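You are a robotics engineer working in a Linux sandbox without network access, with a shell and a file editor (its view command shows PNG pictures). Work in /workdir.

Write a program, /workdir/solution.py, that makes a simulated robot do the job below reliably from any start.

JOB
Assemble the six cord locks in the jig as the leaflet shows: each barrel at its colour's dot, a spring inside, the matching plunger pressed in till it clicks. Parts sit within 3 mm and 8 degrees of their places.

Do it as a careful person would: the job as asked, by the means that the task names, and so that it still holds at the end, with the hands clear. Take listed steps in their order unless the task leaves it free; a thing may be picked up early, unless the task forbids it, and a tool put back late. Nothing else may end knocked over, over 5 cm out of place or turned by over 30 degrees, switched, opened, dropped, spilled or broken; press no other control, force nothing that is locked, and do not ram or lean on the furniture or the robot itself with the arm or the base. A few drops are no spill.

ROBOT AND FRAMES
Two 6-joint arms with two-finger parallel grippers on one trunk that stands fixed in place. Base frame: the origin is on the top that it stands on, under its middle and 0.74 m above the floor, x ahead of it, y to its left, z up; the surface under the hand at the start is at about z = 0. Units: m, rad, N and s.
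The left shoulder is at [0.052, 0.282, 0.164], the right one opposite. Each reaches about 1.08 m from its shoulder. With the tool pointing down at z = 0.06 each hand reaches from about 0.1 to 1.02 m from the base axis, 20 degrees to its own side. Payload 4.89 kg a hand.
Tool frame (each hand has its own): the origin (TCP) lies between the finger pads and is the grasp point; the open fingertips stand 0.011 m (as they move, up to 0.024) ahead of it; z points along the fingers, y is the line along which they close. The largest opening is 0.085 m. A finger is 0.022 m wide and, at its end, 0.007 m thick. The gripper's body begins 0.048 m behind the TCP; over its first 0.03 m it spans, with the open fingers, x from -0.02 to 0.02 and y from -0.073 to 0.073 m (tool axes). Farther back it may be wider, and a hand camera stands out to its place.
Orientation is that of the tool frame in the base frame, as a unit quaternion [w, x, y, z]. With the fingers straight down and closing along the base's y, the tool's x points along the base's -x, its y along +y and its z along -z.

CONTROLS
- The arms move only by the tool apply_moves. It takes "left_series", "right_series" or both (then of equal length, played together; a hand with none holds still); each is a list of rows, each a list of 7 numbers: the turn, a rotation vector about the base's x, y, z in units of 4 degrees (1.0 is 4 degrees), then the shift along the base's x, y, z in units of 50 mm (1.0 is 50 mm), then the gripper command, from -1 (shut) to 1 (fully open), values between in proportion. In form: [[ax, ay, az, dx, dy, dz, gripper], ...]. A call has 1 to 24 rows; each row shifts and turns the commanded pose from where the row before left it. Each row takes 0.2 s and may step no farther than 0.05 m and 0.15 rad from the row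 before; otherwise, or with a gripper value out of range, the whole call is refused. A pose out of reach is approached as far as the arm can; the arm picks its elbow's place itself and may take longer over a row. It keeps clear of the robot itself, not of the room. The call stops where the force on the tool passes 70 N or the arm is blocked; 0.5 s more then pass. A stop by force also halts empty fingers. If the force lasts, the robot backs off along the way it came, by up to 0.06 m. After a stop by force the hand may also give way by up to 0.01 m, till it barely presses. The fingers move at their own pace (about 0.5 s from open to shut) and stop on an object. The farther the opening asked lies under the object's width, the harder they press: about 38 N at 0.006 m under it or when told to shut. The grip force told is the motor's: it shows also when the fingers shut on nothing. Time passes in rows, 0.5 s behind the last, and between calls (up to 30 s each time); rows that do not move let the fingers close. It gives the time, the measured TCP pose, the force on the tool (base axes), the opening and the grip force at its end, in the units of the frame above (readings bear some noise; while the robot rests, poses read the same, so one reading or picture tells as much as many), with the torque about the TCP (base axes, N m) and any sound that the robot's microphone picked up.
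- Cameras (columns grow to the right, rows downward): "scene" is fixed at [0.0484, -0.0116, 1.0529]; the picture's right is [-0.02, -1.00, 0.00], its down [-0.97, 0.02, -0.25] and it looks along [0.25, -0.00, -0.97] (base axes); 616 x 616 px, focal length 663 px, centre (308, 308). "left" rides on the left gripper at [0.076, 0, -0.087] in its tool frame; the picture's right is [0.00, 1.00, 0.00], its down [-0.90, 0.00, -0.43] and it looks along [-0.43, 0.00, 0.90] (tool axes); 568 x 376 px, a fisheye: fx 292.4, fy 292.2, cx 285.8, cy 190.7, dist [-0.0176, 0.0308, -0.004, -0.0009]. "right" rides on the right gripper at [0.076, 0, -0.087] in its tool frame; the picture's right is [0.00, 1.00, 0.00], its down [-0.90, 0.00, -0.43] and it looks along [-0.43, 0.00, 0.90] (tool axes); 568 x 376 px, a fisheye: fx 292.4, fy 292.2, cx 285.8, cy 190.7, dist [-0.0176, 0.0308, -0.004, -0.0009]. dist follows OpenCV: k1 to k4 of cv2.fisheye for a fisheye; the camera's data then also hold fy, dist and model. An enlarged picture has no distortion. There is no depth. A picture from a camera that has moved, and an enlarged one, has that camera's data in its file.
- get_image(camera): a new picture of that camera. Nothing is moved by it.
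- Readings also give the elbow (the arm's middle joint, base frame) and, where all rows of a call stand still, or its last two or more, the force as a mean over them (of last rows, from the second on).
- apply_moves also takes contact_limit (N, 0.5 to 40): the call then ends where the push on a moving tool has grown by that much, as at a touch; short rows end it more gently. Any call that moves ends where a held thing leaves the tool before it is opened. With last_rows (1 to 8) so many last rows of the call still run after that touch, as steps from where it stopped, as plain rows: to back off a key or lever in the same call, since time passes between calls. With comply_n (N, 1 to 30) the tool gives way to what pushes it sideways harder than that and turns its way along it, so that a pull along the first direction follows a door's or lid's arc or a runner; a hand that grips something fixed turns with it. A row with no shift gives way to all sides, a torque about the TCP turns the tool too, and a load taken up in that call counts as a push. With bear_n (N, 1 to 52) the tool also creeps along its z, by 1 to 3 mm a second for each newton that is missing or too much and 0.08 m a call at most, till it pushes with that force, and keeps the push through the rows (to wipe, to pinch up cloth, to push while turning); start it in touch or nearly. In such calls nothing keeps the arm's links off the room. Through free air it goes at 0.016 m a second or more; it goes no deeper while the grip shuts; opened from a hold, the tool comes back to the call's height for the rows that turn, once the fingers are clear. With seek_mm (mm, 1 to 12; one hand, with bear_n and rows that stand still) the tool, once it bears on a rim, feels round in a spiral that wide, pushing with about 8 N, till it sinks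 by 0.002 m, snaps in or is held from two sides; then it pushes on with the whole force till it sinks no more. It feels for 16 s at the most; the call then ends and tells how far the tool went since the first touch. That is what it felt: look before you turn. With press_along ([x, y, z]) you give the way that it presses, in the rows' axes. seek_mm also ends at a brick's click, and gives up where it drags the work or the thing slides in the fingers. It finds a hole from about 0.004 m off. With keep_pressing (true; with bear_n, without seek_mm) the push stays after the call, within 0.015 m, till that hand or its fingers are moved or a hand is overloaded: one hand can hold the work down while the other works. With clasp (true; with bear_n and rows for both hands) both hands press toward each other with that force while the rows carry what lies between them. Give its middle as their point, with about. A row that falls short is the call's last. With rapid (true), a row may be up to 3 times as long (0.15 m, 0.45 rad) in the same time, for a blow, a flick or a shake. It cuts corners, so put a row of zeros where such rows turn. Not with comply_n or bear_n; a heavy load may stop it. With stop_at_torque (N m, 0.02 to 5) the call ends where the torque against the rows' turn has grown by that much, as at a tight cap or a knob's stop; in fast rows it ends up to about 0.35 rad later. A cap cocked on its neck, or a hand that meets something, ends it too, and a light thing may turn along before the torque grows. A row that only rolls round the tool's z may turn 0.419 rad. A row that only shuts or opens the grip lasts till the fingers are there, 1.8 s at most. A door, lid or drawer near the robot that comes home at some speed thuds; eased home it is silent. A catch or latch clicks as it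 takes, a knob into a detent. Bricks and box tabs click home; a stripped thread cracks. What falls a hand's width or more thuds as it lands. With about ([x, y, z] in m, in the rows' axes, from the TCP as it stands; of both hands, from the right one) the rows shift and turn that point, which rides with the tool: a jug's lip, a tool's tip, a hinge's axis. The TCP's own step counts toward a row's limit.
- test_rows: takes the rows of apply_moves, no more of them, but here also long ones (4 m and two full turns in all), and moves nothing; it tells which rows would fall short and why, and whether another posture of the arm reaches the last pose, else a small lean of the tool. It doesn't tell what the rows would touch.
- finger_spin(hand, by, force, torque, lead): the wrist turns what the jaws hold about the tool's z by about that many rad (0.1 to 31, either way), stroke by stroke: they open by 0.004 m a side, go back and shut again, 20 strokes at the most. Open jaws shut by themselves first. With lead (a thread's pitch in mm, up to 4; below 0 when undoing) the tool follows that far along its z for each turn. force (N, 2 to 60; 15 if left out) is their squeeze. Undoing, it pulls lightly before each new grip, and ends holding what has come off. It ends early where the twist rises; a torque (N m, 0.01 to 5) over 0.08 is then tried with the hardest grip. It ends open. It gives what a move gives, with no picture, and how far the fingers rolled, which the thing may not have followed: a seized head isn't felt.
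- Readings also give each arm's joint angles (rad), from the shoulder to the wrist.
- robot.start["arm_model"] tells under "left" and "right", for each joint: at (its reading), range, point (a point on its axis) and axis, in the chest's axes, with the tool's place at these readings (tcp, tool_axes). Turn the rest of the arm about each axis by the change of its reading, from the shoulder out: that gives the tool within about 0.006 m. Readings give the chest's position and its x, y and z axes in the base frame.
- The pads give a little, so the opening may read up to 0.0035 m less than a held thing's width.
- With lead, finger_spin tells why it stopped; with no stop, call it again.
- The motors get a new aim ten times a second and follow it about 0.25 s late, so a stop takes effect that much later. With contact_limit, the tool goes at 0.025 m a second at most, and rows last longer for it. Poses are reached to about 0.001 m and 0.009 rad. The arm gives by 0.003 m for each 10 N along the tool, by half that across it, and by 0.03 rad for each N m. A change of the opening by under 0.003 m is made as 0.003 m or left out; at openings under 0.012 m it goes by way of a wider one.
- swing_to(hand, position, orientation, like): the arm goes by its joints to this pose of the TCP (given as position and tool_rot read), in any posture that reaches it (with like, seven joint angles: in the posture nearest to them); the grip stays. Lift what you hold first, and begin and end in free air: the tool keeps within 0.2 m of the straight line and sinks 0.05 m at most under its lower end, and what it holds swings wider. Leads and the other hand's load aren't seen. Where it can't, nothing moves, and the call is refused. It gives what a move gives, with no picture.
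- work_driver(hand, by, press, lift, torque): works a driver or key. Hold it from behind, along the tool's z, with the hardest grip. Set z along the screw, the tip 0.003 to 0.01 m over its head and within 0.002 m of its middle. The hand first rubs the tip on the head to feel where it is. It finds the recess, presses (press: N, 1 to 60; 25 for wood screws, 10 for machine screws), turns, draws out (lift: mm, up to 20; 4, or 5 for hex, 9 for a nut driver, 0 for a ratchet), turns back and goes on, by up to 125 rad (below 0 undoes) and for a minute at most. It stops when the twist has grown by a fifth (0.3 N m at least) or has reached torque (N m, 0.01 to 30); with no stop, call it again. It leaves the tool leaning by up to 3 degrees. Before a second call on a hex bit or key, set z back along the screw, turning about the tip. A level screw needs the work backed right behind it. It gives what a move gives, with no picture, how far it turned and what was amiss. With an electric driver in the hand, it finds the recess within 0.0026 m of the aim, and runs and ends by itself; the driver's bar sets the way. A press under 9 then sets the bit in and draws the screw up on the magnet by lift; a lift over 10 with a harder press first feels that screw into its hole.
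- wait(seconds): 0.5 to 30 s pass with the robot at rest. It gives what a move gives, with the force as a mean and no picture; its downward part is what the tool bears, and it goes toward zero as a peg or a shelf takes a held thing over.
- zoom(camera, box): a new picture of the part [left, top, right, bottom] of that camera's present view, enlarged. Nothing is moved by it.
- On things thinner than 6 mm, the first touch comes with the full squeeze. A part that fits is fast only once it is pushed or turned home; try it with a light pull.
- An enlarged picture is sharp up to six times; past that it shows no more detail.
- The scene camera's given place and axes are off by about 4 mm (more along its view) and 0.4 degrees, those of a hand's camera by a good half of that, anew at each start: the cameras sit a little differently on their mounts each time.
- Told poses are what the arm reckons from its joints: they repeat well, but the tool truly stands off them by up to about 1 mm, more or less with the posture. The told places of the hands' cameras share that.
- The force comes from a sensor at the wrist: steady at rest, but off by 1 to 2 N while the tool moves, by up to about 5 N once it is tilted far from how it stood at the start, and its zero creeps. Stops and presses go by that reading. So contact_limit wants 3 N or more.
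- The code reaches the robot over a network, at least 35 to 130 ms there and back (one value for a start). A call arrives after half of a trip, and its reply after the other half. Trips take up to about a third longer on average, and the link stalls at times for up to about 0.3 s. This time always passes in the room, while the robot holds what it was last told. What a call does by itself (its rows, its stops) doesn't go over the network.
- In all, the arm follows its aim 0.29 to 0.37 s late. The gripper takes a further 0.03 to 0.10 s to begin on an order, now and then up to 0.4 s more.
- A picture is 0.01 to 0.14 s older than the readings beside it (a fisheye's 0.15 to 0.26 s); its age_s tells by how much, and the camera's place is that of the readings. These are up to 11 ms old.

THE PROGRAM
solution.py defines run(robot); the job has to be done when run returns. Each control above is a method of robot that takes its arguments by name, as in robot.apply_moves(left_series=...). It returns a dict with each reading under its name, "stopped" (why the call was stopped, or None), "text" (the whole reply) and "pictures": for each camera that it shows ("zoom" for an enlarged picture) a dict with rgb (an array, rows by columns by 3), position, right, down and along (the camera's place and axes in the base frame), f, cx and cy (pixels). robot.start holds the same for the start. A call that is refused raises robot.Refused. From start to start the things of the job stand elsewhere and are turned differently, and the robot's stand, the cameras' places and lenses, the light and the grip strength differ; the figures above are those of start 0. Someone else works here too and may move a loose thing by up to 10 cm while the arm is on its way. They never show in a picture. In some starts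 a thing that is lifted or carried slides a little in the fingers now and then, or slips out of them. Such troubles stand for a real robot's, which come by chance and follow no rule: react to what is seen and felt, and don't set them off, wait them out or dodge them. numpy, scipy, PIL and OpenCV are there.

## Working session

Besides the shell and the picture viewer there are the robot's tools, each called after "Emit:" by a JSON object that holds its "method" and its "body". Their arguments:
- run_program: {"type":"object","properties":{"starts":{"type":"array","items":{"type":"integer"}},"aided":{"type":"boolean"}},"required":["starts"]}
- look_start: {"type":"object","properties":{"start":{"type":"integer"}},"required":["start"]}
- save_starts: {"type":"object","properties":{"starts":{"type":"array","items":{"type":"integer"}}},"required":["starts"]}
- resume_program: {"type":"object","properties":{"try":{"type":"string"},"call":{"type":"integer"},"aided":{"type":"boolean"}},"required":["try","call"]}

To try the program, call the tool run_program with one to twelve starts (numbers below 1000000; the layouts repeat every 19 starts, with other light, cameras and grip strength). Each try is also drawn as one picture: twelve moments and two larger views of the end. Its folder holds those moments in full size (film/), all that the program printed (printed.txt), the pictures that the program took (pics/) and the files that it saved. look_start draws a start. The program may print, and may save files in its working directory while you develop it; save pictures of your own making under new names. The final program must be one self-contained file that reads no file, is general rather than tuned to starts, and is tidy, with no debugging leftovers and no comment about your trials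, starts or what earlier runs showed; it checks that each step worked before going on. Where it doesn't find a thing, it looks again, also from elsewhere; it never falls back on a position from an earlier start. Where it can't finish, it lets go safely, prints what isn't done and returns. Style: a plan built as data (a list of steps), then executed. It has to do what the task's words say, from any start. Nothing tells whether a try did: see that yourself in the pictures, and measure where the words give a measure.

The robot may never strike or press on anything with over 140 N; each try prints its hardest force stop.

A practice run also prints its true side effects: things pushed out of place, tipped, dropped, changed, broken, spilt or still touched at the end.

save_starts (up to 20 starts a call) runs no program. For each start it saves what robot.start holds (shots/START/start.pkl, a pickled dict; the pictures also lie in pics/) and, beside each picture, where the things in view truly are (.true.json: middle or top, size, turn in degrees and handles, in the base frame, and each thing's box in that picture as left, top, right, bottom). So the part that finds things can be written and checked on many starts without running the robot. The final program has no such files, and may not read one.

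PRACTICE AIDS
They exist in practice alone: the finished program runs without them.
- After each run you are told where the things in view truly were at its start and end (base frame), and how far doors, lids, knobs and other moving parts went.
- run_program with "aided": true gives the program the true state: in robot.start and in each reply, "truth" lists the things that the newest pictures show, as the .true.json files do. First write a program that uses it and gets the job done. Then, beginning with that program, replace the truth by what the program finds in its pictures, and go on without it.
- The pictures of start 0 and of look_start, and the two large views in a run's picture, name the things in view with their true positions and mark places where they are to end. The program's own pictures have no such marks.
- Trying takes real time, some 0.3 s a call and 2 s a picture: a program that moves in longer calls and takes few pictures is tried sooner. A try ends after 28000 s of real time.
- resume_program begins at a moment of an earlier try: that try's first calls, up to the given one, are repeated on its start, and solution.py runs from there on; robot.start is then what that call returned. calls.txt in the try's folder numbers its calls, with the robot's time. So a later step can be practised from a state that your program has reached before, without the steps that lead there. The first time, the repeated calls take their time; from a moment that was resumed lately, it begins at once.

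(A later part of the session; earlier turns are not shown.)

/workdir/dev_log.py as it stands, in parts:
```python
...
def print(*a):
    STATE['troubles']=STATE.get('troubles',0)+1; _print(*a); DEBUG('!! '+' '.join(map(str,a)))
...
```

Emit:
{"method": "run_program", "body": {"starts": [95,110,97,109,99,102,106,112], "aided": true}}

```text
start 95: the program ran to its end; ended at 1738 s after 1064 calls; force stops 1, the hardest at 70 N; side effects: none; picture: runs/038_start95/film.png
truly, at the start (base frame, m): red barrel middle [0.256, 0.249, 0.018], turned -50.0 degrees; red barrel middle [0.194, 0.263, 0.018], turned -72.0 degrees; small spring middle [0.127, 0.002, 0.008], turned 114.0 degrees; blue barrel middle [0.242, 0.187, 0.018], turned -55.0 degrees; small spring middle [0.127, -0.085, 0.008], turned 10.0 degrees; blue barrel middle [0.232, 0.287, 0.018], turned -38.0 degrees; yellow barrel middle [0.218, 0.225, 0.018], turned -64.0 degrees; yellow barrel middle [0.28, 0.211, 0.018], turned -47.0 degrees; small spring middle [0.252, -0.215, 0.008], turned -161.0 degrees; red plunger middle [0.234, -0.277, 0.007], turned 139.0 degrees; red plunger middle [0.527, -0.317, 0.007], turned 27.0 degrees; blue plunger middle [0.312, -0.275, 0.017], turned -90.0 degrees; blue plunger middle [0.357, -0.32, 0.017], turned -90.0 degrees; yellow plunger middle [0.243, -0.333, 0.007], turned 93.0 degrees; yellow plunger middle [0.358, -0.197, 0.009], turned 115.0 degrees; leaflet middle [0.575, 0.025, 0.133], turned -90.0 degrees
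truly, at the end (base frame, m): red barrel middle [0.345, 0.083, 0.026], turned -93.0 degrees; red barrel middle [0.345, 0.038, 0.026], turned -90.0 degrees; blue barrel middle [0.35, 0.281, 0.014], turned 180.0 degrees; blue barrel middle [0.345, -0.052, 0.026], turned -90.0 degrees; yellow barrel middle [0.345, -0.097, 0.026], turned -89.0 degrees; yellow barrel middle [0.345, -0.142, 0.026], turned 90.0 degrees; red plunger middle [0.345, 0.038, 0.042], turned 92.0 degrees; red plunger middle [0.345, 0.083, 0.042], turned 88.0 degrees; blue plunger middle [0.345, -0.052, 0.042], turned -90.0 degrees; blue plunger middle [0.357, -0.32, 0.017], turned -90.0 degrees; yellow plunger middle [0.345, -0.097, 0.042], turned 92.0 degrees; yellow plunger middle [0.345, -0.142, 0.042], turned 90.0 degrees
set the barrel in seat 2: it is not in the fingers
set the barrel in seat 4: it is not in the fingers
set the barrel in seat 4: it is not in the fingers
Not done: set the barrel in seat 4; straighten the barrel in seat 4; set the spring in seat 4; set the plunger in seat 4; straighten the plunger in seat 4; press the plunger in seat 4; check the lock in seat 4

start 110: the program ran to its end; ended at 876 s after 645 calls; force stops 0; side effects: none; picture: runs/038_start110/film.png
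truly, at the start (base frame, m): red barrel middle [0.396, 0.375, 0.018], turned -87.0 degrees; small spring middle [0.156, 0.174, 0.008], turned 178.0 degrees; red barrel middle [0.355, 0.424, 0.018], turned -109.0 degrees; small spring middle [0.136, 0.009, 0.008], turned -89.0 degrees; blue barrel middle [0.348, 0.334, 0.018], turned -92.0 degrees; small spring middle [0.294, 0.135, 0.008], turned -37.0 degrees; blue barrel middle [0.4, 0.42, 0.018], turned -75.0 degrees; small spring middle [0.14, 0.071, 0.008], turned 54.0 degrees; yellow barrel middle [0.351, 0.379, 0.018], turned -101.0 degrees; small spring middle [0.18, -0.061, 0.008], turned -161.0 degrees; yellow barrel middle [0.393, 0.33, 0.018], turned -84.0 degrees; small spring middle [0.114, 0.061, 0.008], turned 16.0 degrees; red plunger middle [0.259, -0.231, 0.017], turned -98.0 degrees; red plunger middle [0.518, -0.207, 0.007], turned -112.0 degrees; blue plunger middle [0.322, -0.092, 0.008], turned 76.0 degrees; blue plunger middle [0.454, -0.214, 0.007], turned 164.0 degrees
truly, at the end (base frame, m): red barrel middle [0.345, 0.183, 0.026], turned 87.0 degrees; red barrel middle [0.345, 0.137, 0.026], turned 91.0 degrees; blue barrel middle [0.345, 0.093, 0.026], turned 90.0 degrees; blue barrel middle [0.345, 0.048, 0.026], turned -90.0 degrees; yellow barrel middle [0.345, -0.043, 0.026], turned 91.0 degrees; yellow barrel middle [0.345, 0.002, 0.026], turned -92.0 degrees; red plunger middle [0.345, 0.137, 0.042], turned -93.0 degrees; red plunger middle [0.345, 0.183, 0.042], turned 87.0 degrees; blue plunger middle [0.345, 0.093, 0.042], turned 89.0 degrees; blue plunger middle [0.345, 0.048, 0.042], turned 90.0 degrees; yellow plunger middle [0.345, -0.043, 0.042], turned -90.0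 degrees; yellow plunger middle [0.345, 0.002, 0.042], turned 88.0 degrees
set the plunger in seat 3: the blue plunger cannot be gripped where it lies
All six cord locks are assembled.

start 97: the program ran to its end; ended at 1003 s after 663 calls; force stops 0; side effects: none; picture: runs/038_start97/film.png
truly, at the start (base frame, m): red barrel middle [0.258, 0.403, 0.018], turned -110.0 degrees; small spring middle [0.257, 0.276, 0.008], turned -112.0 degrees; red barrel middle [0.239, 0.463, 0.018], turned -132.0 degrees; small spring middle [0.363, 0.147, 0.008], turned 11.0 degrees; blue barrel middle [0.198, 0.384, 0.018], turned -115.0 degrees; blue barrel middle [0.279, 0.443, 0.018], turned -98.0 degrees; small spring middle [0.166, 0.043, 0.008], turned -46.0 degrees; yellow barrel middle [0.218, 0.424, 0.018], turned -124.0 degrees; small spring middle [0.134, -0.012, 0.008], turned -77.0 degrees; yellow barrel middle [0.237, 0.363, 0.018], turned -107.0 degrees; red plunger middle [0.195, -0.185, 0.017], turned -74.0 degrees; red plunger middle [0.406, -0.259, 0.007], turned -113.0 degrees; blue plunger middle [0.182, -0.142, 0.017], turned -74.0 degrees; blue plunger middle [0.344, -0.042, 0.007], turned -109.0 degrees; yellow plunger middle [0.208, -0.228, 0.017], turned -74.0 degrees; yellow plunger middle [0.194, -0.04, 0.007], turned 0.0 degrees
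truly, at the end (base frame, m): red barrel middle [0.295, 0.187, 0.026], turned -90.0 degrees; red barrel middle [0.295, 0.233, 0.026], turned 90.0 degrees; blue barrel middle [0.295, 0.142, 0.026], turned 88.0 degrees; blue barrel middle [0.295, 0.097, 0.026], turned -90.0 degrees; yellow barrel middle [0.295, 0.052, 0.026], turned -90.0 degrees; yellow barrel middle [0.295, 0.008, 0.026], turned -91.0 degrees; red plunger middle [0.295, 0.187, 0.042], turned 90.0 degrees; red plunger middle [0.295, 0.233, 0.042], turned -92.0 degrees; blue plunger middle [0.295, 0.097, 0.042], turned -89.0 degrees; blue plunger middle [0.295, 0.142, 0.042], turned 88.0 degrees; yellow plunger middle [0.295, 0.008, 0.042], turned -93.0 degrees; yellow plunger middle [0.295, 0.052, 0.042], turned 89.0 degrees
set the plunger in seat 1: it is not in the fingers
set the plunger in seat 1: it has turned in the fingers
set the plunger in seat 4: it is not in the fingers
All six cord locks are assembled.

start 109: the program ran to its end; ended at 1629 s after 1069 calls; force stops 0; side effects: none; picture: runs/038_start109/film.png
truly, at the start (base frame, m): red barrel middle [0.25, 0.383, 0.018], turned -106.0 degrees; small spring middle [0.212, 0.179, 0.017], turned -89.0 degrees; red barrel middle [0.228, 0.443, 0.018], turned -128.0 degrees; small spring middle [0.114, 0.213, 0.008], turned 38.0 degrees; blue barrel middle [0.191, 0.361, 0.018], turned -111.0 degrees; small spring middle [0.148, -0.016, 0.008], turned -90.0 degrees; blue barrel middle [0.269, 0.424, 0.018], turned -94.0 degrees; small spring middle [0.119, 0.055, 0.008], turned 112.0 degrees; yellow barrel middle [0.209, 0.402, 0.018], turned -120.0 degrees; small spring middle [0.167, 0.062,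 0.008], turned -49.0 degrees; yellow barrel middle [0.231, 0.342, 0.018], turned -103.0 degrees; small spring middle [0.109, -0.012, 0.008], turned 70.0 degrees; red plunger middle [0.108, -0.125, 0.007], turned 129.0 degrees; red plunger middle [0.307, -0.265, 0.017], turned -90.0 degrees; blue plunger middle [0.239, -0.073, 0.007], turned 131.0 degrees; blue plunger middle [0.394, -0.069, 0.007], turned 145.0 degrees
truly, at the end (base frame, m): red barrel middle [0.295, 0.137, 0.026], turned -90.0 degrees; red barrel middle [0.295, 0.182, 0.026], turned -91.0 degrees; blue barrel middle [0.295, 0.047, 0.026], turned 87.0 degrees; blue barrel middle [0.295, 0.093, 0.026], turned 87.0 degrees; yellow barrel middle [0.295, 0.003, 0.026], turned 88.0 degrees; yellow barrel middle [0.295, -0.043, 0.026], turned -92.0 degrees; red plunger middle [0.295, 0.182, 0.042], turned -93.0 degrees; red plunger middle [0.295, 0.137, 0.042], turned -90.0 degrees; blue plunger middle [0.295, 0.093, 0.042], turned 89.0 degrees; blue plunger middle [0.295, 0.047, 0.042], turned -91.0 degrees; yellow plunger middle [0.295, 0.003, 0.042], turned 89.0 degrees; yellow plunger middle [0.295, -0.043, 0.042], turned 89.0 degrees
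set the barrel in seat 3: it is not in the fingers
set the barrel in seat 4: it is not in the fingers
set the barrel in seat 4: it is not in the fingers
set the barrel in seat 4: no blue barrel is to be found
set the plunger in seat 3: the fingers met something 2 mm too early
All six cord locks are assembled.

start 99: the program ran to its end; ended at 923 s after 678 calls; force stops 0; side effects: none; picture: runs/038_start99/film.png
truly, at the start (base frame, m): red barrel middle [0.318, 0.35, 0.018], turned -70.0 degrees; small spring middle [0.178, 0.148, 0.008], turned 68.0 degrees; red barrel middle [0.264, 0.385, 0.018], turned -92.0 degrees; small spring middle [0.193, 0.066, 0.008], turned -178.0 degrees; blue barrel middle [0.283, 0.297, 0.018], turned -75.0 degrees; small spring middle [0.153, 0.073, 0.008], turned -117.0 degrees; blue barrel middle [0.308, 0.394, 0.018], turned -58.0 degrees; small spring middle [0.169, -0.008, 0.008], turned 81.0 degrees; yellow barrel middle [0.273, 0.341, 0.018], turned -84.0 degrees; small spring middle [0.297, 0.03, 0.008], turned 2.0 degrees; yellow barrel middle [0.327, 0.306, 0.018], turned -67.0 degrees; small spring middle [0.197, -0.001, 0.008], turned 176.0 degrees; red plunger middle [0.213, -0.11, 0.007], turned -105.0 degrees; red plunger middle [0.393, -0.297, 0.007], turned -46.0 degrees; blue plunger middle [0.312, -0.175, 0.017], turned -90.0 degrees; blue plunger middle [0.357, -0.22, 0.017], turned -90.0 degrees
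truly, at the end (base frame, m): red barrel middle [0.345, 0.182, 0.026], turned -87.0 degrees; red barrel middle [0.345, 0.138, 0.026], turned -92.0 degrees; blue barrel middle [0.345, 0.093, 0.026], turned -91.0 degrees; blue barrel middle [0.345, 0.048, 0.026], turned 90.0 degrees; yellow barrel middle [0.345, 0.003, 0.026], turned -92.0 degrees; yellow barrel middle [0.345, -0.042, 0.026], turned 91.0 degrees; red plunger middle [0.345, 0.138, 0.042], turned 88.0 degrees; red plunger middle [0.345, 0.182, 0.042], turned 90.0 degrees; blue plunger middle [0.345, 0.093, 0.042], turned -90.0 degrees; blue plunger middle [0.345, 0.048, 0.042], turned -90.0 degrees; yellow plunger middle [0.345, -0.042, 0.042], turned 90.0 degrees; yellow plunger middle [0.345, 0.003, 0.042], turned -92.0 degrees
set the barrel in seat 1: it is not in the fingers
All six cord locks are assembled.

start 102: the program ran to its end; ended at 1240 s after 878 calls; force stops 0; side effects: none; picture: runs/038_start102/film.png
truly, at the start (base frame, m): red barrel middle [0.267, 0.328, 0.018], turned -110.0 degrees; small spring middle [0.17, 0.039, 0.008], turned 63.0 degrees; red barrel middle [0.248, 0.389, 0.018], turned -132.0 degrees; small spring middle [0.169, 0.125, 0.008], turned -56.0 degrees; blue barrel middle [0.206, 0.31, 0.018], turned -115.0 degrees; blue barrel middle [0.288, 0.368, 0.018], turned -98.0 degrees; small spring middle [0.221, 0.039, 0.017], turned -90.0 degrees; yellow barrel middle [0.227, 0.349, 0.018], turned -124.0 degrees; yellow barrel middle [0.246, 0.289, 0.018], turned -107.0 degrees; small spring middle [0.168, -0.015, 0.008], turned -1.0 degrees; red plunger middle [0.262, -0.27, 0.017], turned -90.0 degrees; red plunger middle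 [0.205, -0.2, 0.007], turned 5.0 degrees; blue plunger middle [0.378, -0.118, 0.007], turned 138.0 degrees; blue plunger middle [0.378, -0.29, 0.007], turned 146.0 degrees; yellow plunger middle [0.157, -0.302, 0.007], turned 13.0 degrees; yellow plunger middle [0.354, -0.162, 0.007], turned 107.0 degrees
truly, at the end (base frame, m): red barrel middle [0.295, 0.132, 0.026], turned -93.0 degrees; red barrel middle [0.295, 0.088, 0.026], turned 90.0 degrees; blue barrel middle [0.295, -0.002, 0.026], turned 92.0 degrees; blue barrel middle [0.295, 0.043, 0.026], turned 92.0 degrees; yellow barrel middle [0.295, -0.092, 0.026], turned -91.0 degrees; yellow barrel middle [0.295, -0.047, 0.026], turned -87.0 degrees; red plunger middle [0.295, 0.088, 0.042], turned -91.0 degrees; red plunger middle [0.295, 0.132, 0.042], turned 88.0 degrees; blue plunger middle [0.295, -0.002, 0.042], turned 90.0 degrees; blue plunger middle [0.295, 0.043, 0.042], turned 93.0 degrees; yellow plunger middle [0.295, -0.092, 0.042], turned 90.0 degrees; yellow plunger middle [0.295, -0.047, 0.042], turned 92.0 degrees
set the barrel in seat 3: it is not in the fingers
set the barrel in seat 4: it is not in the fingers
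set the barrel in seat 4: it is not in the fingers
set the plunger in seat 6: it is not in the fingers
All six cord locks are assembled.

start 106: the program ran to its end; ended at 1102 s after 792 calls; force stops 0; side effects: none; picture: runs/038_start106/film.png
truly, at the start (base frame, m): red barrel middle [0.251, 0.304, 0.018], turned -94.0 degrees; small spring middle [0.245, 0.06, 0.008], turned 66.0 degrees; red barrel middle [0.216, 0.357, 0.018], turned -116.0 degrees; small spring middle [0.233, 0.006, 0.008], turned 78.0 degrees; blue barrel middle [0.198, 0.269, 0.018], turned -99.0 degrees; blue barrel middle [0.26, 0.348, 0.018], turned -82.0 degrees; yellow barrel middle [0.207, 0.313, 0.018], turned -108.0 degrees; small spring middle [0.228, -0.15, 0.008], turned 53.0 degrees; yellow barrel middle [0.242, 0.26, 0.018], turned -91.0 degrees; red plunger middle [0.173, -0.261, 0.017], turned -90.0 degrees; red plunger middle [0.247, -0.382, 0.007], turned 28.0 degrees; blue plunger middle [0.286, -0.268, 0.007], turned -88.0 degrees; blue plunger middle [0.218, -0.261, 0.017], turned -90.0 degrees; yellow plunger middle [0.173, -0.306, 0.017], turned -90.0 degrees; yellow plunger middle [0.339, -0.212, 0.007], turned -44.0 degrees; leaflet middle [0.542, 0.073, 0.133], turned -97.0 degrees
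truly, at the end (base frame, m): red barrel middle [0.295, 0.083, 0.026], turned -90.0 degrees; red barrel middle [0.295, 0.038, 0.026], turned 90.0 degrees; blue barrel middle [0.295, -0.052, 0.026], turned 87.0 degrees; blue barrel middle [0.295, -0.007, 0.026], turned -88.0 degrees; yellow barrel middle [0.295, -0.098, 0.026], turned 86.0 degrees; yellow barrel middle [0.295, -0.142, 0.026], turned -90.0 degrees; red plunger middle [0.295, 0.038, 0.042], turned -90.0 degrees; red plunger middle [0.295, 0.083, 0.042], turned 91.0 degrees; blue plunger middle [0.295, -0.007, 0.042], turned 90.0 degrees; blue plunger middle [0.295, -0.052, 0.042], turned -92.0 degrees; yellow plunger middle [0.295, -0.142, 0.042], turned -90.0 degrees; yellow plunger middle [0.295, -0.098, 0.042], turned -91.0 degrees
set the barrel in seat 1: it is not in the fingers
set the barrel in seat 2: it is not in the fingers
set the barrel in seat 2: it is not in the fingers
set the plunger in seat 6: the arm fell short
All six cord locks are assembled.

start 112: the program ran to its end; ended at 1174 s after 846 calls; force stops 0; side effects: none; picture: runs/038_start112/film.png
truly, at the start (base frame, m): red barrel middle [0.267, 0.322, 0.018], turned -82.0 degrees; red barrel middle [0.222, 0.367, 0.018], turned -104.0 degrees; small spring middle [0.129, 0.159, 0.008], turned -42.0 degrees; blue barrel middle [0.222, 0.277, 0.018], turned -87.0 degrees; blue barrel middle [0.267, 0.367, 0.018], turned -70.0 degrees; small spring middle [0.201, 0.186, 0.008], turned 102.0 degrees; yellow barrel middle [0.222, 0.322, 0.018], turned -96.0 degrees; small spring middle [0.331, 0.032, 0.008], turned 39.0 degrees; yellow barrel middle [0.267, 0.277, 0.018], turned -79.0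 degrees; red plunger middle [0.202, -0.321, 0.017], turned -63.0 degrees; red plunger middle [0.262, -0.341, 0.017], turned -63.0 degrees; blue plunger middle [0.183, -0.126, 0.007], turned 76.0 degrees; blue plunger middle [0.242, -0.301, 0.017], turned -63.0 degrees; yellow plunger middle [0.222, -0.361, 0.017], turned -63.0 degrees; yellow plunger middle [0.394, -0.167, 0.007], turned 161.0 degrees; leaflet middle [0.512, 0.135, 0.133], turned -77.0 degrees
truly, at the end (base frame, m): red barrel middle [0.295, 0.088, 0.026], turned -91.0 degrees; red barrel middle [0.295, 0.132, 0.026], turned 87.0 degrees; blue barrel middle [0.295, 0.043, 0.026], turned -87.0 degrees; blue barrel middle [0.295, -0.003, 0.026], turned 89.0 degrees; yellow barrel middle [0.295, -0.047, 0.026], turned -87.0 degrees; yellow barrel middle [0.295, -0.093, 0.026], turned -90.0 degrees; red plunger middle [0.295, 0.088, 0.042], turned 89.0 degrees; red plunger middle [0.295, 0.132, 0.042], turned -92.0 degrees; blue plunger middle [0.295, 0.043, 0.042], turned 93.0 degrees; blue plunger middle [0.295, -0.003, 0.042], turned -90.0 degrees; yellow plunger middle [0.295, -0.093, 0.042], turned 89.0 degrees; yellow plunger middle [0.295, -0.047, 0.042], turned 91.0 degrees
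set the barrel in seat 1: it is not in the fingers
set the barrel in seat 2: it is not in the fingers
set the spring in seat 1: it is not in the fingers
set the spring in seat 3: it is not in the fingers
All six cord locks are assembled.
```

```bash
cd /workdir; grep -n -E "DROP|>>|!!" runs/038_start95/log.txt | grep -v "heard=snap" | cut -c1-200; sed -n '/seat 4: it is not/,$p' runs/038_start95/log.txt | grep -vE "top |content|seat \[|held|mount|jig|press" | head -70 | cut -c1-170
```

```text
15:[100 v19 c76] >> apply_moves heard=None stopped=nd): the force on the tool passed its limit at 70 N (the readings are from after the stop)
27:[154 v25 c113] DROP yellow barrel at [267.8 101.6  84.9]
29:[159 v25 c115] !! set the barrel in seat 2: it is not in the fingers
57:[292 v47 c215] DROP blue barrel at [311.5  57.   85.7]
59:[294 v47 c217] !! set the barrel in seat 4: it is not in the fingers
71:[432 v65 c292] DROP blue barrel at [169.2 119.   62.8]
73:[434 v65 c294] !! set the barrel in seat 4: it is not in the fingers
327:[1738 v184 c1064] !! Not done: set the barrel in seat 4; straighten the barrel in seat 4; set the spring in seat 4; set the plunger in seat 4; straighten the plunger in seat 4; press the plunger i
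[294 v47 c217] !! set the barrel in seat 4: it is not in the fingers
[329 v57 c248] survey 10 views 15 parts racks 2 tray True lacking {}
[339 v59 c254] inspect blue barrel -> blue barrel [288.1   7.4   7.8] axis [-5.2  8.6 -0. ] x [-8.3 -5.  -2.5] q 0.94
[344 v60 c257] hollow 22 36
[344 v60 c257] blue barrel for 3 at [288.1   7.4   7.8] left c8.6 -149/30>-0/30 STAGE
[381 v61 c261] refit [-0.8  0.2  0. ] -1 q 0.97
[387 v61 c266] grip gap 27.0 of 26.6 F 18.5 off [-0.6 -0.   0.1]
[408 v63 c278] inspect blue barrel -> blue barrel [171.3 119.4   7.7] axis [ 0. 10. -0.] x [-9.5  0.   3.1] q 0.98
[413 v64 c281] hollow 18 100
[413 v64 c281] blue barrel for 3 at [171.3 119.4   7.7] left c4.7 180/0>-90/0 STAGE
[420 v65 c285] refit [-0.8  0.1  0. ] 0 q 0.97
[427 v65 c290] grip gap 27.0 of 26.6 F 18.2 off [ 0.6 -0.  -0.2]
[432 v65 c292] DROP blue barrel at [169.2 119.   62.8]
[434 v65 c294] weak gap 22.4 asked 22.1 F 0.0
[434 v65 c294] !! set the barrel in seat 4: it is not in the fingers
[472 v75 c327] survey 10 views 15 parts racks 2 tray True lacking {}
[482 v77 c333] inspect blue plunger -> blue barrel [165.1 119.7  13.1] axis [-0.  0. 10.] x [1.1 9.9 0. ] q 0.93
[495 v78 c338] hollow 69 73
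[495 v78 c338] blue barrel for 3 at [165.1 119.7  13.1] left c20.9 84/0>0/0 STAGE
[525 v79 c343] refit [-0.3  0.3 -0. ] 0 q 0.94
[532 v79 c348] grip gap 14.8 of 14.9 F 16.9 off [-0.5  0.   0.8]
[550 v81 c360] inspect blue barrel -> blue barrel [349.5 278.7  13.4] axis [ 0.  0. 10.] x [10.   0.1 -0. ] q 0.91
[557 v82 c363] hollow 144 157
[557 v82 c363] blue barrel for 3 at [349.5 278.7  13.4] left c20.6 0/0>0/-0 STAGE
[580 v83 c367] refit [ 0.1  0.3 -0. ] 0 q 0.92
[587 v83 c372] grip gap 14.8 of 14.9 F 17.1 off [-0.1 -0.   0.6]
[603 v85 c384] inspect blue barrel -> blue barrel [350.  279.9  13.6] axis [-0. -0. 10.] x [10.  -0.1  0. ] q 0.92
[612 v86 c388] hollow 70 73
[612 v86 c388] blue barrel for 3 at [350.  279.9  13.6] left c20.6 -1/0>0/-0 STAGE
[635 v87 c392] refit [-0.1  0.2 -0. ] 1 q 0.92
[642 v87 c397] grip gap 14.8 of 14.9 F 16.6 off [ 0.7  0.  -0.4]
[658 v89 c409] inspect blue barrel -> blue barrel [350.4 279.9  13.4] axis [ 0.  0. 10.] x [10.   0.1 -0. ] q 0.91
[666 v90 c412] hollow 163 178
[666 v90 c412] blue barrel for 3 at [350.4 279.9  13.4] left c20.6 0/0>0/-0 STAGE
[688 v91 c416] refit [ 0.1  0.2 -0. ] -0 q 0.92
[695 v91 c421] grip gap 14.8 of 14.9 F 17.0 off [-0.1  0.  -0. ]
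[711 v93 c433] inspect blue barrel -> blue barrel [350.4 279.8  13.6] axis [-0. -0. 10.] x [10.  -0.2  0. ] q 0.92
[720 v94 c437] hollow 83 111
[720 v94 c437] blue barrel for 3 at [350.4 279.8  13.6] left c20.6 -1/0>0/-0 STAGE
[742 v95 c441] refit [-0.1  0.1 -0. ] 1 q 0.91
[749 v95 c446] grip gap 14.8 of 14.9 F 17.2 off [ 0.8 -0.   0.5]
[765 v97 c458] inspect blue barrel -> blue barrel [350.5 279.8  13.5] axis [-0. -0. 10.] x [10.  -0.1  0. ] q 0.92
[774 v98 c462] hollow 66 70
[774 v98 c462] blue barrel for 3 at [350.5 279.8  13.5] left c20.6 -1/0>0/-0 STAGE
[798 v99 c466] refit [-0.2  0.2 -0. ] 1 q 0.92
[804 v99 c471] grip gap 14.8 of 14.9 F 17.0 off [-0.  -0.   0.6]
[821 v101 c483] inspect blue barrel -> blue barrel [350.2 280.3  13.6] axis [-0. -0. 10.] x [10.  -0.1  0. ] q 0.92
[830 v102 c487] hollow 66 70
[830 v102 c487] blue barrel for 3 at [350.2 280.3  13.6] left c20.6 -1/0>0/-0 STAGE
[852 v103 c491] refit [-0.2 -0.  -0. ] 1 q 0.91
[859 v103 c496] grip gap 14.8 of 14.9 F 17.2 off [ 0.1 -0.   0.2]
[876 v105 c508] inspect blue barrel -> blue barrel [350.  280.4  13.8] axis [-0. -0. 10.] x [10.  -0.2  0. ] q 0.92
[884 v106 c512] hollow 96 133
[884 v106 c512] blue barrel for 3 at [350.  280.4  13.8] left c20.6 -1/0>0/-0 STAGE
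[906 v107 c516] refit [-0.2  0.3 -0. ] 1 q 0.91
[913 v107 c521] grip gap 14.8 of 14.9 F 17.0 off [0.  0.  0.2]
[929 v109 c533] inspect blue barrel -> blue barrel [351.2 279.6  13.6] axis [-0. -0. 10.] x [10.  -0.1  0. ] q 0.92
[938 v110 c537] hollow 75 87
[938 v110 c537] blue barrel for 3 at [351.2 279.6  13.6] left c20.6 -1/0>0/-0 STAGE
[961 v111 c541] refit [-0.4  0.3 -0. ] 0 q 0.92
[968 v111 c546] grip gap 14.8 of 14.9 F 17.3 off [-0.2 -0.  -0.2]
[984 v113 c558] inspect blue barrel -> blue barrel [350.5 280.3  13.6] axis [-0. -0. 10.] x [10.  -0.1  0. ] q 0.93
[993 v114 c562] hollow 82 103
[993 v114 c562] blue barrel for 3 at [350.5 280.3  13.6] left c20.6 -1/0>0/-0 STAGE
[1016 v115 c566] refit [-0.2  0.1 -0. ] 1 q 0.93
[1023 v115 c571] grip gap 14.8 of 14.9 F 17.5 off [ 0. -0. -0.]
[1039 v117 c583] inspect blue barrel -> blue barrel [350.5 279.8  14. ] axis [-0. -0. 10.] x [10.  -0.1  0. ] q 0.92
[1048 v118 c587] hollow 77 81
[1048 v118 c587] blue barrel for 3 at [350.5 279.8  14. ] left c20.6 -1/0>0/0 STAGE
[1070 v119 c591] refit [-0.3  0.4 -0. ] 1 q 0.92
```

```bash
cd /workdir && sed -n 1,30p runs/038_start95/log.txt | cut -c1-200; sed -n 70,80p runs/038_start95/calls.txt | cut -c1-260; ls runs/038_start95/ runs/038_start95/film | head -30
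```

```text
[9 v1 c7] gains [ 99.5 100.4 100. ] mount [0.3 0.6 0.9] 0.87
[10 v4 c11] gains [102.1 101.   97. ] mount [0.8 2.  2.6] 0.89
[52 v16 c48] jig [-0.6 -0.3 -0. ] [322.7 -30.4  -0. ] -0.2 1.00
[52 v16 c48] survey 10 views 18 parts racks 2 tray True lacking {}
[52 v16 c48] yellow barrel for 0 at [281.2 210.   17.2] left c0.8 144/0>-90/-0 
[61 v17 c52] refit [-1.7  1.9 -0. ] -10 q 1.00
[68 v17 c57] grip gap 14.8 of 14.9 F 17.5 off [0.3 0.  0.2]
[78 v18 c62] TRUE held yellow barrel [-0.4  0.6  0.2] tilt 0 yaw 89.0
[78 v18 c62] held [ 0.   0.1 -0. ] [-0.   0.2 -2.5] share 0.94
[78 v18 c62] seat [-0.3 -0.2  0. ] share 1.00
[82 v18 c65] lower short 0.2 of 0 at [0.2 0.  0.2]
[92 v19 c71] TRUE yellow barrel [ 345 -142   26] y86.0 t0
[92 v19 c71] top barrel share 1.00 off 0.1 -3.6
[92 v19 c71] content 0 yellow holds 0 dark 0.16 ring 0.00 rim 160
[100 v19 c76] >> apply_moves heard=None stopped=nd): the force on the tool passed its limit at 70 N (the readings are from after the stop)
[106 v20 c82] TRUE yellow barrel [ 345 -143   26] y94.0 t0
[106 v20 c82] top barrel share 1.00 off 0.2 3.8
[106 v20 c82] content 0 yellow holds 1 dark 0.16 ring 0.00 rim 159
[119 v21 c92] TRUE yellow barrel [ 345 -143   26] y90.0 t0
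[119 v21 c92] top barrel share 1.00 off 0.2 0.2
[119 v21 c92] content 0 yellow holds 1 dark 0.17 ring 0.00 rim 172
[131 v23 c99] inspect yellow barrel -> yellow barrel [217.7 225.   17.7] axis [ 0. -0. 10.] x [-4.2  9.1  0. ] q 0.91
[137 v24 c102] hollow 38 199
[137 v24 c102] yellow barrel for 1 at [217.7 225.   17.7] left c0.8 115/-10>-90/-10 
[143 v25 c106] refit [0.  0.9 0. ] 2 q 0.97
[150 v25 c111] grip gap 14.8 of 14.9 F 17.8 off [0.8 0.  0.2]
[154 v25 c113] DROP yellow barrel at [267.8 101.6  84.9]
[159 v25 c115] weak gap 10.3 asked 10.4 F 0.2
[159 v25 c115] !! set the barrel in seat 2: it is not in the fingers
[198 v35 c146] survey 10 views 18 parts racks 2 tray True lacking {}
70 92.4 s wait
71 92.5 s zoom
72 93.9 s apply_moves
73 95.3 s apply_moves
74 99.0 s apply_moves
75 100.1 s wait
76 100.9 s apply_moves
77 101.9 s apply_moves
78 103.0 s apply_moves
79 104.0 s apply_moves
80 105.3 s apply_moves
runs/038_start95/:
calls.txt
film
film.png
log.txt
pics
printed.txt
solution.py
views.pkl

runs/038_start95/film:
00_0s.png
01_51s.png
02_105s.png
03_168s.png
04_262s.png
05_419s.png
06_579s.png
07_758s.png
08_955s.png
09_1181s.png
10_1454s.png
11_1738s.png
```

```bash
cd /workdir && cat > solution.py <<'E'
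def run(robot):
    s=robot.start
    print({k:s[k] for k in ('left_position','left_tool_rot','left_force','left_torque','left_finger_gap','left_joint angles')})
    g=2*(0.015-0.0045)/0.085-1
    r=robot.apply_moves(left_series=[[0]*6+[g]])
    print(r['stopped']); print({k:r[k] for k in ('left_position','left_force','left_torque','left_finger_gap','left_finger_force')})
    r=robot.wait(seconds=0.5)
    print({k:r[k] for k in ('left_position','left_force','left_torque','left_finger_gap','left_finger_force')})
    robot.zoom(camera='left',box=[190,130,380,320])
E
```

```text
(no output)
```

Emit:
{"method": "resume_program", "body": {"try": "038_start95", "call": 75, "aided": true}}

```text
start 95: the program ran to its end; ended at 102 s after 3 calls; force stops 0; side effects: none; picture: runs/039_start95/film.png
truly, at the start (base frame, m): red barrel middle [0.256, 0.249, 0.018], turned -50.0 degrees; red barrel middle [0.194, 0.263, 0.018], turned -72.0 degrees; small spring middle [0.127, 0.002, 0.008], turned 114.0 degrees; blue barrel middle [0.242, 0.187, 0.018], turned -55.0 degrees; small spring middle [0.127, -0.085, 0.008], turned 10.0 degrees; blue barrel middle [0.232, 0.287, 0.018], turned -38.0 degrees; yellow barrel middle [0.218, 0.225, 0.018], turned -64.0 degrees; yellow barrel middle [0.28, 0.211, 0.018], turned -47.0 degrees; small spring middle [0.252, -0.215, 0.008], turned -161.0 degrees; red plunger middle [0.234, -0.277, 0.007], turned 139.0 degrees; red plunger middle [0.527, -0.317, 0.007], turned 27.0 degrees; blue plunger middle [0.312, -0.275, 0.017], turned -90.0 degrees; blue plunger middle [0.357, -0.32, 0.017], turned -90.0 degrees; yellow plunger middle [0.243, -0.333, 0.007], turned 93.0 degrees; yellow plunger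 middle [0.358, -0.197, 0.009], turned 115.0 degrees; leaflet middle [0.575, 0.025, 0.133], turned -90.0 degrees
truly, at the end (base frame, m): red barrel middle [0.256, 0.249, 0.018], turned -50.0 degrees; red barrel middle [0.194, 0.263, 0.018], turned -72.0 degrees; small spring middle [0.127, 0.002, 0.008], turned 114.0 degrees; blue barrel middle [0.242, 0.187, 0.018], turned -55.0 degrees; small spring middle [0.127, -0.085, 0.008], turned 10.0 degrees; blue barrel middle [0.232, 0.287, 0.018], turned -38.0 degrees; small spring middle [0.129, -0.116, 0.008], turned 62.0 degrees; yellow barrel middle [0.218, 0.225, 0.018], turned -64.0 degrees; small spring middle [0.149, -0.192, 0.008], turned -96.0 degrees; yellow barrel middle [0.345, -0.142, 0.026], turned 86.0 degrees; small spring middle [0.252, -0.215, 0.008], turned -161.0 degrees; red plunger middle [0.234, -0.277, 0.007], turned 139.0 degrees; red plunger middle [0.527, -0.317, 0.007], turned 27.0 degrees; blue plunger middle [0.312, -0.275, 0.017], turned -90.0 degrees; blue plunger middle [0.357, -0.32, 0.017], turned -90.0 degrees; yellow plunger middle [0.243, -0.333, 0.007], turned 93.0 degrees
{'left_position': [0.3811, 0.2852, 0.5801], 'left_tool_rot': [0.002, 0.001, 1.0, 0.001], 'left_force': [0.2, -1.1, 0.0], 'left_torque': [0.15, 0.03, 0.01], 'left_finger_gap': 0.0232, 'left_joint angles': [0.003, -0.208, 0.0, 1.114, 0.909, 1.573, 0.002]}
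None
{'left_position': [0.3811, 0.2852, 0.5801], 'left_force': [0.2, -0.7, -0.4], 'left_torque': [0.08, 0.03, 0.0], 'left_finger_gap': 0.0099, 'left_finger_force': 0.1}
{'left_position': [0.3811, 0.2852, 0.5801], 'left_force': [0.1, -0.7, -0.6], 'left_torque': [0.1, 0.02, 0.0], 'left_finger_gap': 0.0099, 'left_finger_force': 0.0}
```

```bash
cd /workdir && sed -i "s/left/right/g" solution.py && cat solution.py | head -3
```

```text
def run(robot):
    s=robot.start
    print({k:s[k] for k in ('right_position','right_tool_rot','right_force','right_torque','right_finger_gap','right_joint angles')})
```

Emit:
{"method": "resume_program", "body": {"try": "038_start95", "call": 75}}

```text
start 95: the program ran to its end; ended at 102 s after 3 calls; force stops 1, the hardest at 70 N; side effects: cl barrel is still touched; picture: runs/040_start95/film.png
truly, at the start (base frame, m): red barrel middle [0.256, 0.249, 0.018], turned -50.0 degrees; red barrel middle [0.194, 0.263, 0.018], turned -72.0 degrees; small spring middle [0.127, 0.002, 0.008], turned 114.0 degrees; blue barrel middle [0.242, 0.187, 0.018], turned -55.0 degrees; small spring middle [0.127, -0.085, 0.008], turned 10.0 degrees; blue barrel middle [0.232, 0.287, 0.018], turned -38.0 degrees; yellow barrel middle [0.218, 0.225, 0.018], turned -64.0 degrees; yellow barrel middle [0.28, 0.211, 0.018], turned -47.0 degrees; small spring middle [0.252, -0.215, 0.008], turned -161.0 degrees; red plunger middle [0.234, -0.277, 0.007], turned 139.0 degrees; red plunger middle [0.527, -0.317, 0.007], turned 27.0 degrees; blue plunger middle [0.312, -0.275, 0.017], turned -90.0 degrees; blue plunger middle [0.357, -0.32, 0.017], turned -90.0 degrees; yellow plunger middle [0.243, -0.333, 0.007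], turned 93.0 degrees; yellow plunger middle [0.358, -0.197, 0.009], turned 115.0 degrees; leaflet middle [0.575, 0.025, 0.133], turned -90.0 degrees
truly, at the end (base frame, m): red barrel middle [0.256, 0.249, 0.018], turned -50.0 degrees; red barrel middle [0.194, 0.263, 0.018], turned -72.0 degrees; small spring middle [0.127, 0.002, 0.008], turned 114.0 degrees; blue barrel middle [0.242, 0.187, 0.018], turned -55.0 degrees; small spring middle [0.127, -0.085, 0.008], turned 10.0 degrees; blue barrel middle [0.232, 0.287, 0.018], turned -38.0 degrees; small spring middle [0.129, -0.116, 0.008], turned 62.0 degrees; yellow barrel middle [0.218, 0.225, 0.018], turned -64.0 degrees; small spring middle [0.149, -0.192, 0.008], turned -96.0 degrees; yellow barrel middle [0.345, -0.143, 0.026], turned 87.0 degrees; red plunger middle [0.234, -0.277, 0.007], turned 139.0 degrees; red plunger middle [0.527, -0.317, 0.007], turned 27.0 degrees; blue plunger middle [0.312, -0.275, 0.017], turned -90.0 degrees; yellow plunger middle [0.243, -0.333, 0.007], turned 93.0 degrees; yellow plunger middle [0.358, -0.197, 0.009], turned 115.0 degrees; spring holder middle [0.245, -0.03, 0.007], turned -90.0 degrees
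{'right_position': [0.3458, -0.1428, 0.0498], 'right_tool_rot': [0.0, 0.73, 0.684, -0.001], 'right_force': [-0.4, -0.2, 0.4], 'right_torque': [0.07, -0.07, 0.01], 'right_finger_gap': 0.0228, 'right_joint angles': [0.428, 0.045, 0.0, 2.384, 2.428, 1.571, 2.063]}
stopped in row 1 (right hand): the force on the tool passed its limit at 70 N (the readings are from after the stop); the commanded pose is now the measured one
{'right_position': [0.3454, -0.1428, 0.0501], 'right_force': [-1.3, -0.4, 0.3], 'right_torque': [0.07, -0.08, 0.01], 'right_finger_gap': 0.0148, 'right_finger_force': 12.0}
{'right_position': [0.3455, -0.1428, 0.05], 'right_force': [-0.8, -0.3, -0.5], 'right_torque': [0.06, -0.09, 0.0], 'right_finger_gap': 0.0148, 'right_finger_force': 1.2}
```

```bash
cd /workdir && cat > solution.py <<'E'
import numpy as np
def run(robot):
    G=lambda mm:2*mm/85-1
    out={}
    def mv(rows): return robot.apply_moves(right_series=rows)
    home=np.array(robot.start['right_position'])
    pos=home.copy()
    variants={'a 13':[[13]],'b 18,13':[[18],[13]],'c ramp':[[19.5,16.5,13.4]],'d 10.4':[[10.4]],'e 17,10.4':[[17],[10.4]]}
    for off in (0,0.8,-0.8,1.5,-1.5):
        for name,calls in variants.items():
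            r=mv([[0,0,0,0,0,0.06,G(22.9)]])
            d=(home+[off/1000,0,0]-np.array(r['right_position']))/0.05
            r=mv([[0,0,0,*np.round(d,3).tolist(),G(22.9)],[0]*6+[G(22.9)]])
            s=''
            for c in calls:
                r=mv([[0]*6+[G(g)] for g in c]); s+='STOP' if r['stopped'] else ''
            out.setdefault(name,[]).append(f"{(r['right_position'][0]-home[0])*1000:.1f}:{s} F{r['right_force'][0]:.0f} g{r['right_finger_force']:.0f}")
            mv([[0]*6+[G(22.9)]])
    for k,v in out.items(): print(k,' | '.join(v))
E
```

```text
(no output)
```

Emit:
{"method": "resume_program", "body": {"try": "038_start95", "call": 75}}

```text
start 95: the program ran to its end; ended at 226 s after 110 calls; force stops 1, the hardest at 70 N; side effects: none; picture: runs/041_start95/film.png
truly, at the start (base frame, m): red barrel middle [0.256, 0.249, 0.018], turned -50.0 degrees; red barrel middle [0.194, 0.263, 0.018], turned -72.0 degrees; small spring middle [0.127, 0.002, 0.008], turned 114.0 degrees; blue barrel middle [0.242, 0.187, 0.018], turned -55.0 degrees; small spring middle [0.127, -0.085, 0.008], turned 10.0 degrees; blue barrel middle [0.232, 0.287, 0.018], turned -38.0 degrees; yellow barrel middle [0.218, 0.225, 0.018], turned -64.0 degrees; yellow barrel middle [0.28, 0.211, 0.018], turned -47.0 degrees; small spring middle [0.252, -0.215, 0.008], turned -161.0 degrees; red plunger middle [0.234, -0.277, 0.007], turned 139.0 degrees; red plunger middle [0.527, -0.317, 0.007], turned 27.0 degrees; blue plunger middle [0.312, -0.275, 0.017], turned -90.0 degrees; blue plunger middle [0.357, -0.32, 0.017], turned -90.0 degrees; yellow plunger middle [0.243, -0.333, 0.007], turned 93.0 degrees; yellow plunger middle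 [0.358, -0.197, 0.009], turned 115.0 degrees; leaflet middle [0.575, 0.025, 0.133], turned -90.0 degrees
truly, at the end (base frame, m): red barrel middle [0.256, 0.249, 0.018], turned -50.0 degrees; red barrel middle [0.194, 0.263, 0.018], turned -72.0 degrees; small spring middle [0.127, 0.002, 0.008], turned 114.0 degrees; blue barrel middle [0.242, 0.187, 0.018], turned -55.0 degrees; small spring middle [0.127, -0.085, 0.008], turned 10.0 degrees; blue barrel middle [0.232, 0.287, 0.018], turned -38.0 degrees; small spring middle [0.129, -0.116, 0.008], turned 62.0 degrees; yellow barrel middle [0.218, 0.225, 0.018], turned -64.0 degrees; small spring middle [0.149, -0.192, 0.008], turned -96.0 degrees; yellow barrel middle [0.345, -0.142, 0.026], turned 90.0 degrees; red plunger middle [0.234, -0.277, 0.007], turned 139.0 degrees; red plunger middle [0.527, -0.317, 0.007], turned 27.0 degrees; blue plunger middle [0.312, -0.275, 0.017], turned -90.0 degrees; yellow plunger middle [0.243, -0.333, 0.007], turned 93.0 degrees; yellow plunger middle [0.358, -0.197, 0.009], turned 115.0 degrees; spring holder middle [0.245, -0.03, 0.007], turned -90.0 degrees
a 13 -0.3:STOP F-0 g16 | 0.1: F-4 g17 | -1.0: F0 g17 | 0.1: F-3 g18 | -1.0: F-0 g16
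b 18,13 0.0: F-0 g19 | 0.3: F-3 g18 | -0.8: F-0 g17 | 0.3: F-7 g19 | -1.2: F0 g16
c ramp 0.2: F-0 g17 | 0.0: F-2 g19 | 0.0: F-1 g17 | 0.2: F-4 g19 | -1.3: F2 g19
d 10.4 -0.2: F-0 g17 | 0.1: F-4 g17 | -0.6: F-0 g18 | 0.2: F-6 g17 | -1.0: F2 g18
e 17,10.4 -0.3: F-0 g16 | -0.1: F-2 g16 | -1.2: F-0 g17 | 0.3: F-3 g17 | -1.3: F-0 g17
```

```bash
cd /workdir && cat > solution.py <<'E'
def run(robot):
    G=lambda mm:2*mm/85-1
    r=robot.apply_moves(right_series=[[0]*6+[G(g)] for g in (19.8,19.8,16.7,16.7,13.4)])
    print(r['stopped']); print({k:r[k] for k in ('right_position','right_force','right_torque','right_finger_gap','right_finger_force')})
    r=robot.apply_moves(right_series=[[0]*6+[G(10.5)]])
    print(r['stopped']); print({k:r[k] for k in ('right_position','right_force','right_torque','right_finger_gap','right_finger_force')})
    robot.apply_moves(right_series=[[0]*6+[G(23)]])
E
```

```text
(no output)
```

Emit:
{"method": "resume_program", "body": {"try": "038_start95", "call": 75}}

```text
start 95: the program ran to its end; ended at 104 s after 3 calls; force stops 0; side effects: none; picture: runs/042_start95/film.png
truly, at the start (base frame, m): red barrel middle [0.256, 0.249, 0.018], turned -50.0 degrees; red barrel middle [0.194, 0.263, 0.018], turned -72.0 degrees; small spring middle [0.127, 0.002, 0.008], turned 114.0 degrees; blue barrel middle [0.242, 0.187, 0.018], turned -55.0 degrees; small spring middle [0.127, -0.085, 0.008], turned 10.0 degrees; blue barrel middle [0.232, 0.287, 0.018], turned -38.0 degrees; yellow barrel middle [0.218, 0.225, 0.018], turned -64.0 degrees; yellow barrel middle [0.28, 0.211, 0.018], turned -47.0 degrees; small spring middle [0.252, -0.215, 0.008], turned -161.0 degrees; red plunger middle [0.234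, -0.277, 0.007], turned 139.0 degrees; red plunger middle [0.527, -0.317, 0.007], turned 27.0 degrees; blue plunger middle [0.312, -0.275, 0.017], turned -90.0 degrees; blue plunger middle [0.357, -0.32, 0.017], turned -90.0 degrees; yellow plunger middle [0.243, -0.333, 0.007], turned 93.0 degrees; yellow plunger middle [0.358, -0.197, 0.009], turned 115.0 degrees; leaflet middle [0.575, 0.025, 0.133], turned -90.0 degrees
truly, at the end (base frame, m): red barrel middle [0.256, 0.249, 0.018], turned -50.0 degrees; red barrel middle [0.194, 0.263, 0.018], turned -72.0 degrees; small spring middle [0.127, 0.002, 0.008], turned 114.0 degrees; blue barrel middle [0.242, 0.187, 0.018], turned -55.0 degrees; small spring middle [0.127, -0.085, 0.008], turned 10.0 degrees; blue barrel middle [0.232, 0.287, 0.018], turned -38.0 degrees; small spring middle [0.129, -0.116, 0.008], turned 62.0 degrees; yellow barrel middle [0.218, 0.225, 0.018], turned -64.0 degrees; small spring middle [0.149, -0.192, 0.008], turned -96.0 degrees; yellow barrel middle [0.345, -0.143, 0.026], turned 88.0 degrees; red plunger middle [0.234, -0.277, 0.007], turned 139.0 degrees; red plunger middle [0.527, -0.317, 0.007], turned 27.0 degrees; blue plunger middle [0.312, -0.275, 0.017], turned -90.0 degrees; yellow plunger middle [0.243, -0.333, 0.007], turned 93.0 degrees; yellow plunger middle [0.358, -0.197, 0.009], turned 115.0 degrees; spring holder middle [0.245, -0.03, 0.007], turned -90.0 degrees
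None
{'right_position': [0.3457, -0.1428, 0.0497], 'right_force': [-0.7, -0.4, 0.2], 'right_torque': [0.08, -0.07, 0.0], 'right_finger_gap': 0.0152, 'right_finger_force': 18.3}
None
{'right_position': [0.3457, -0.1428, 0.0497], 'right_force': [-0.6, -0.4, 0.0], 'right_torque': [0.1, -0.05, 0.01], 'right_finger_gap': 0.0152, 'right_finger_force': 18.3}
```

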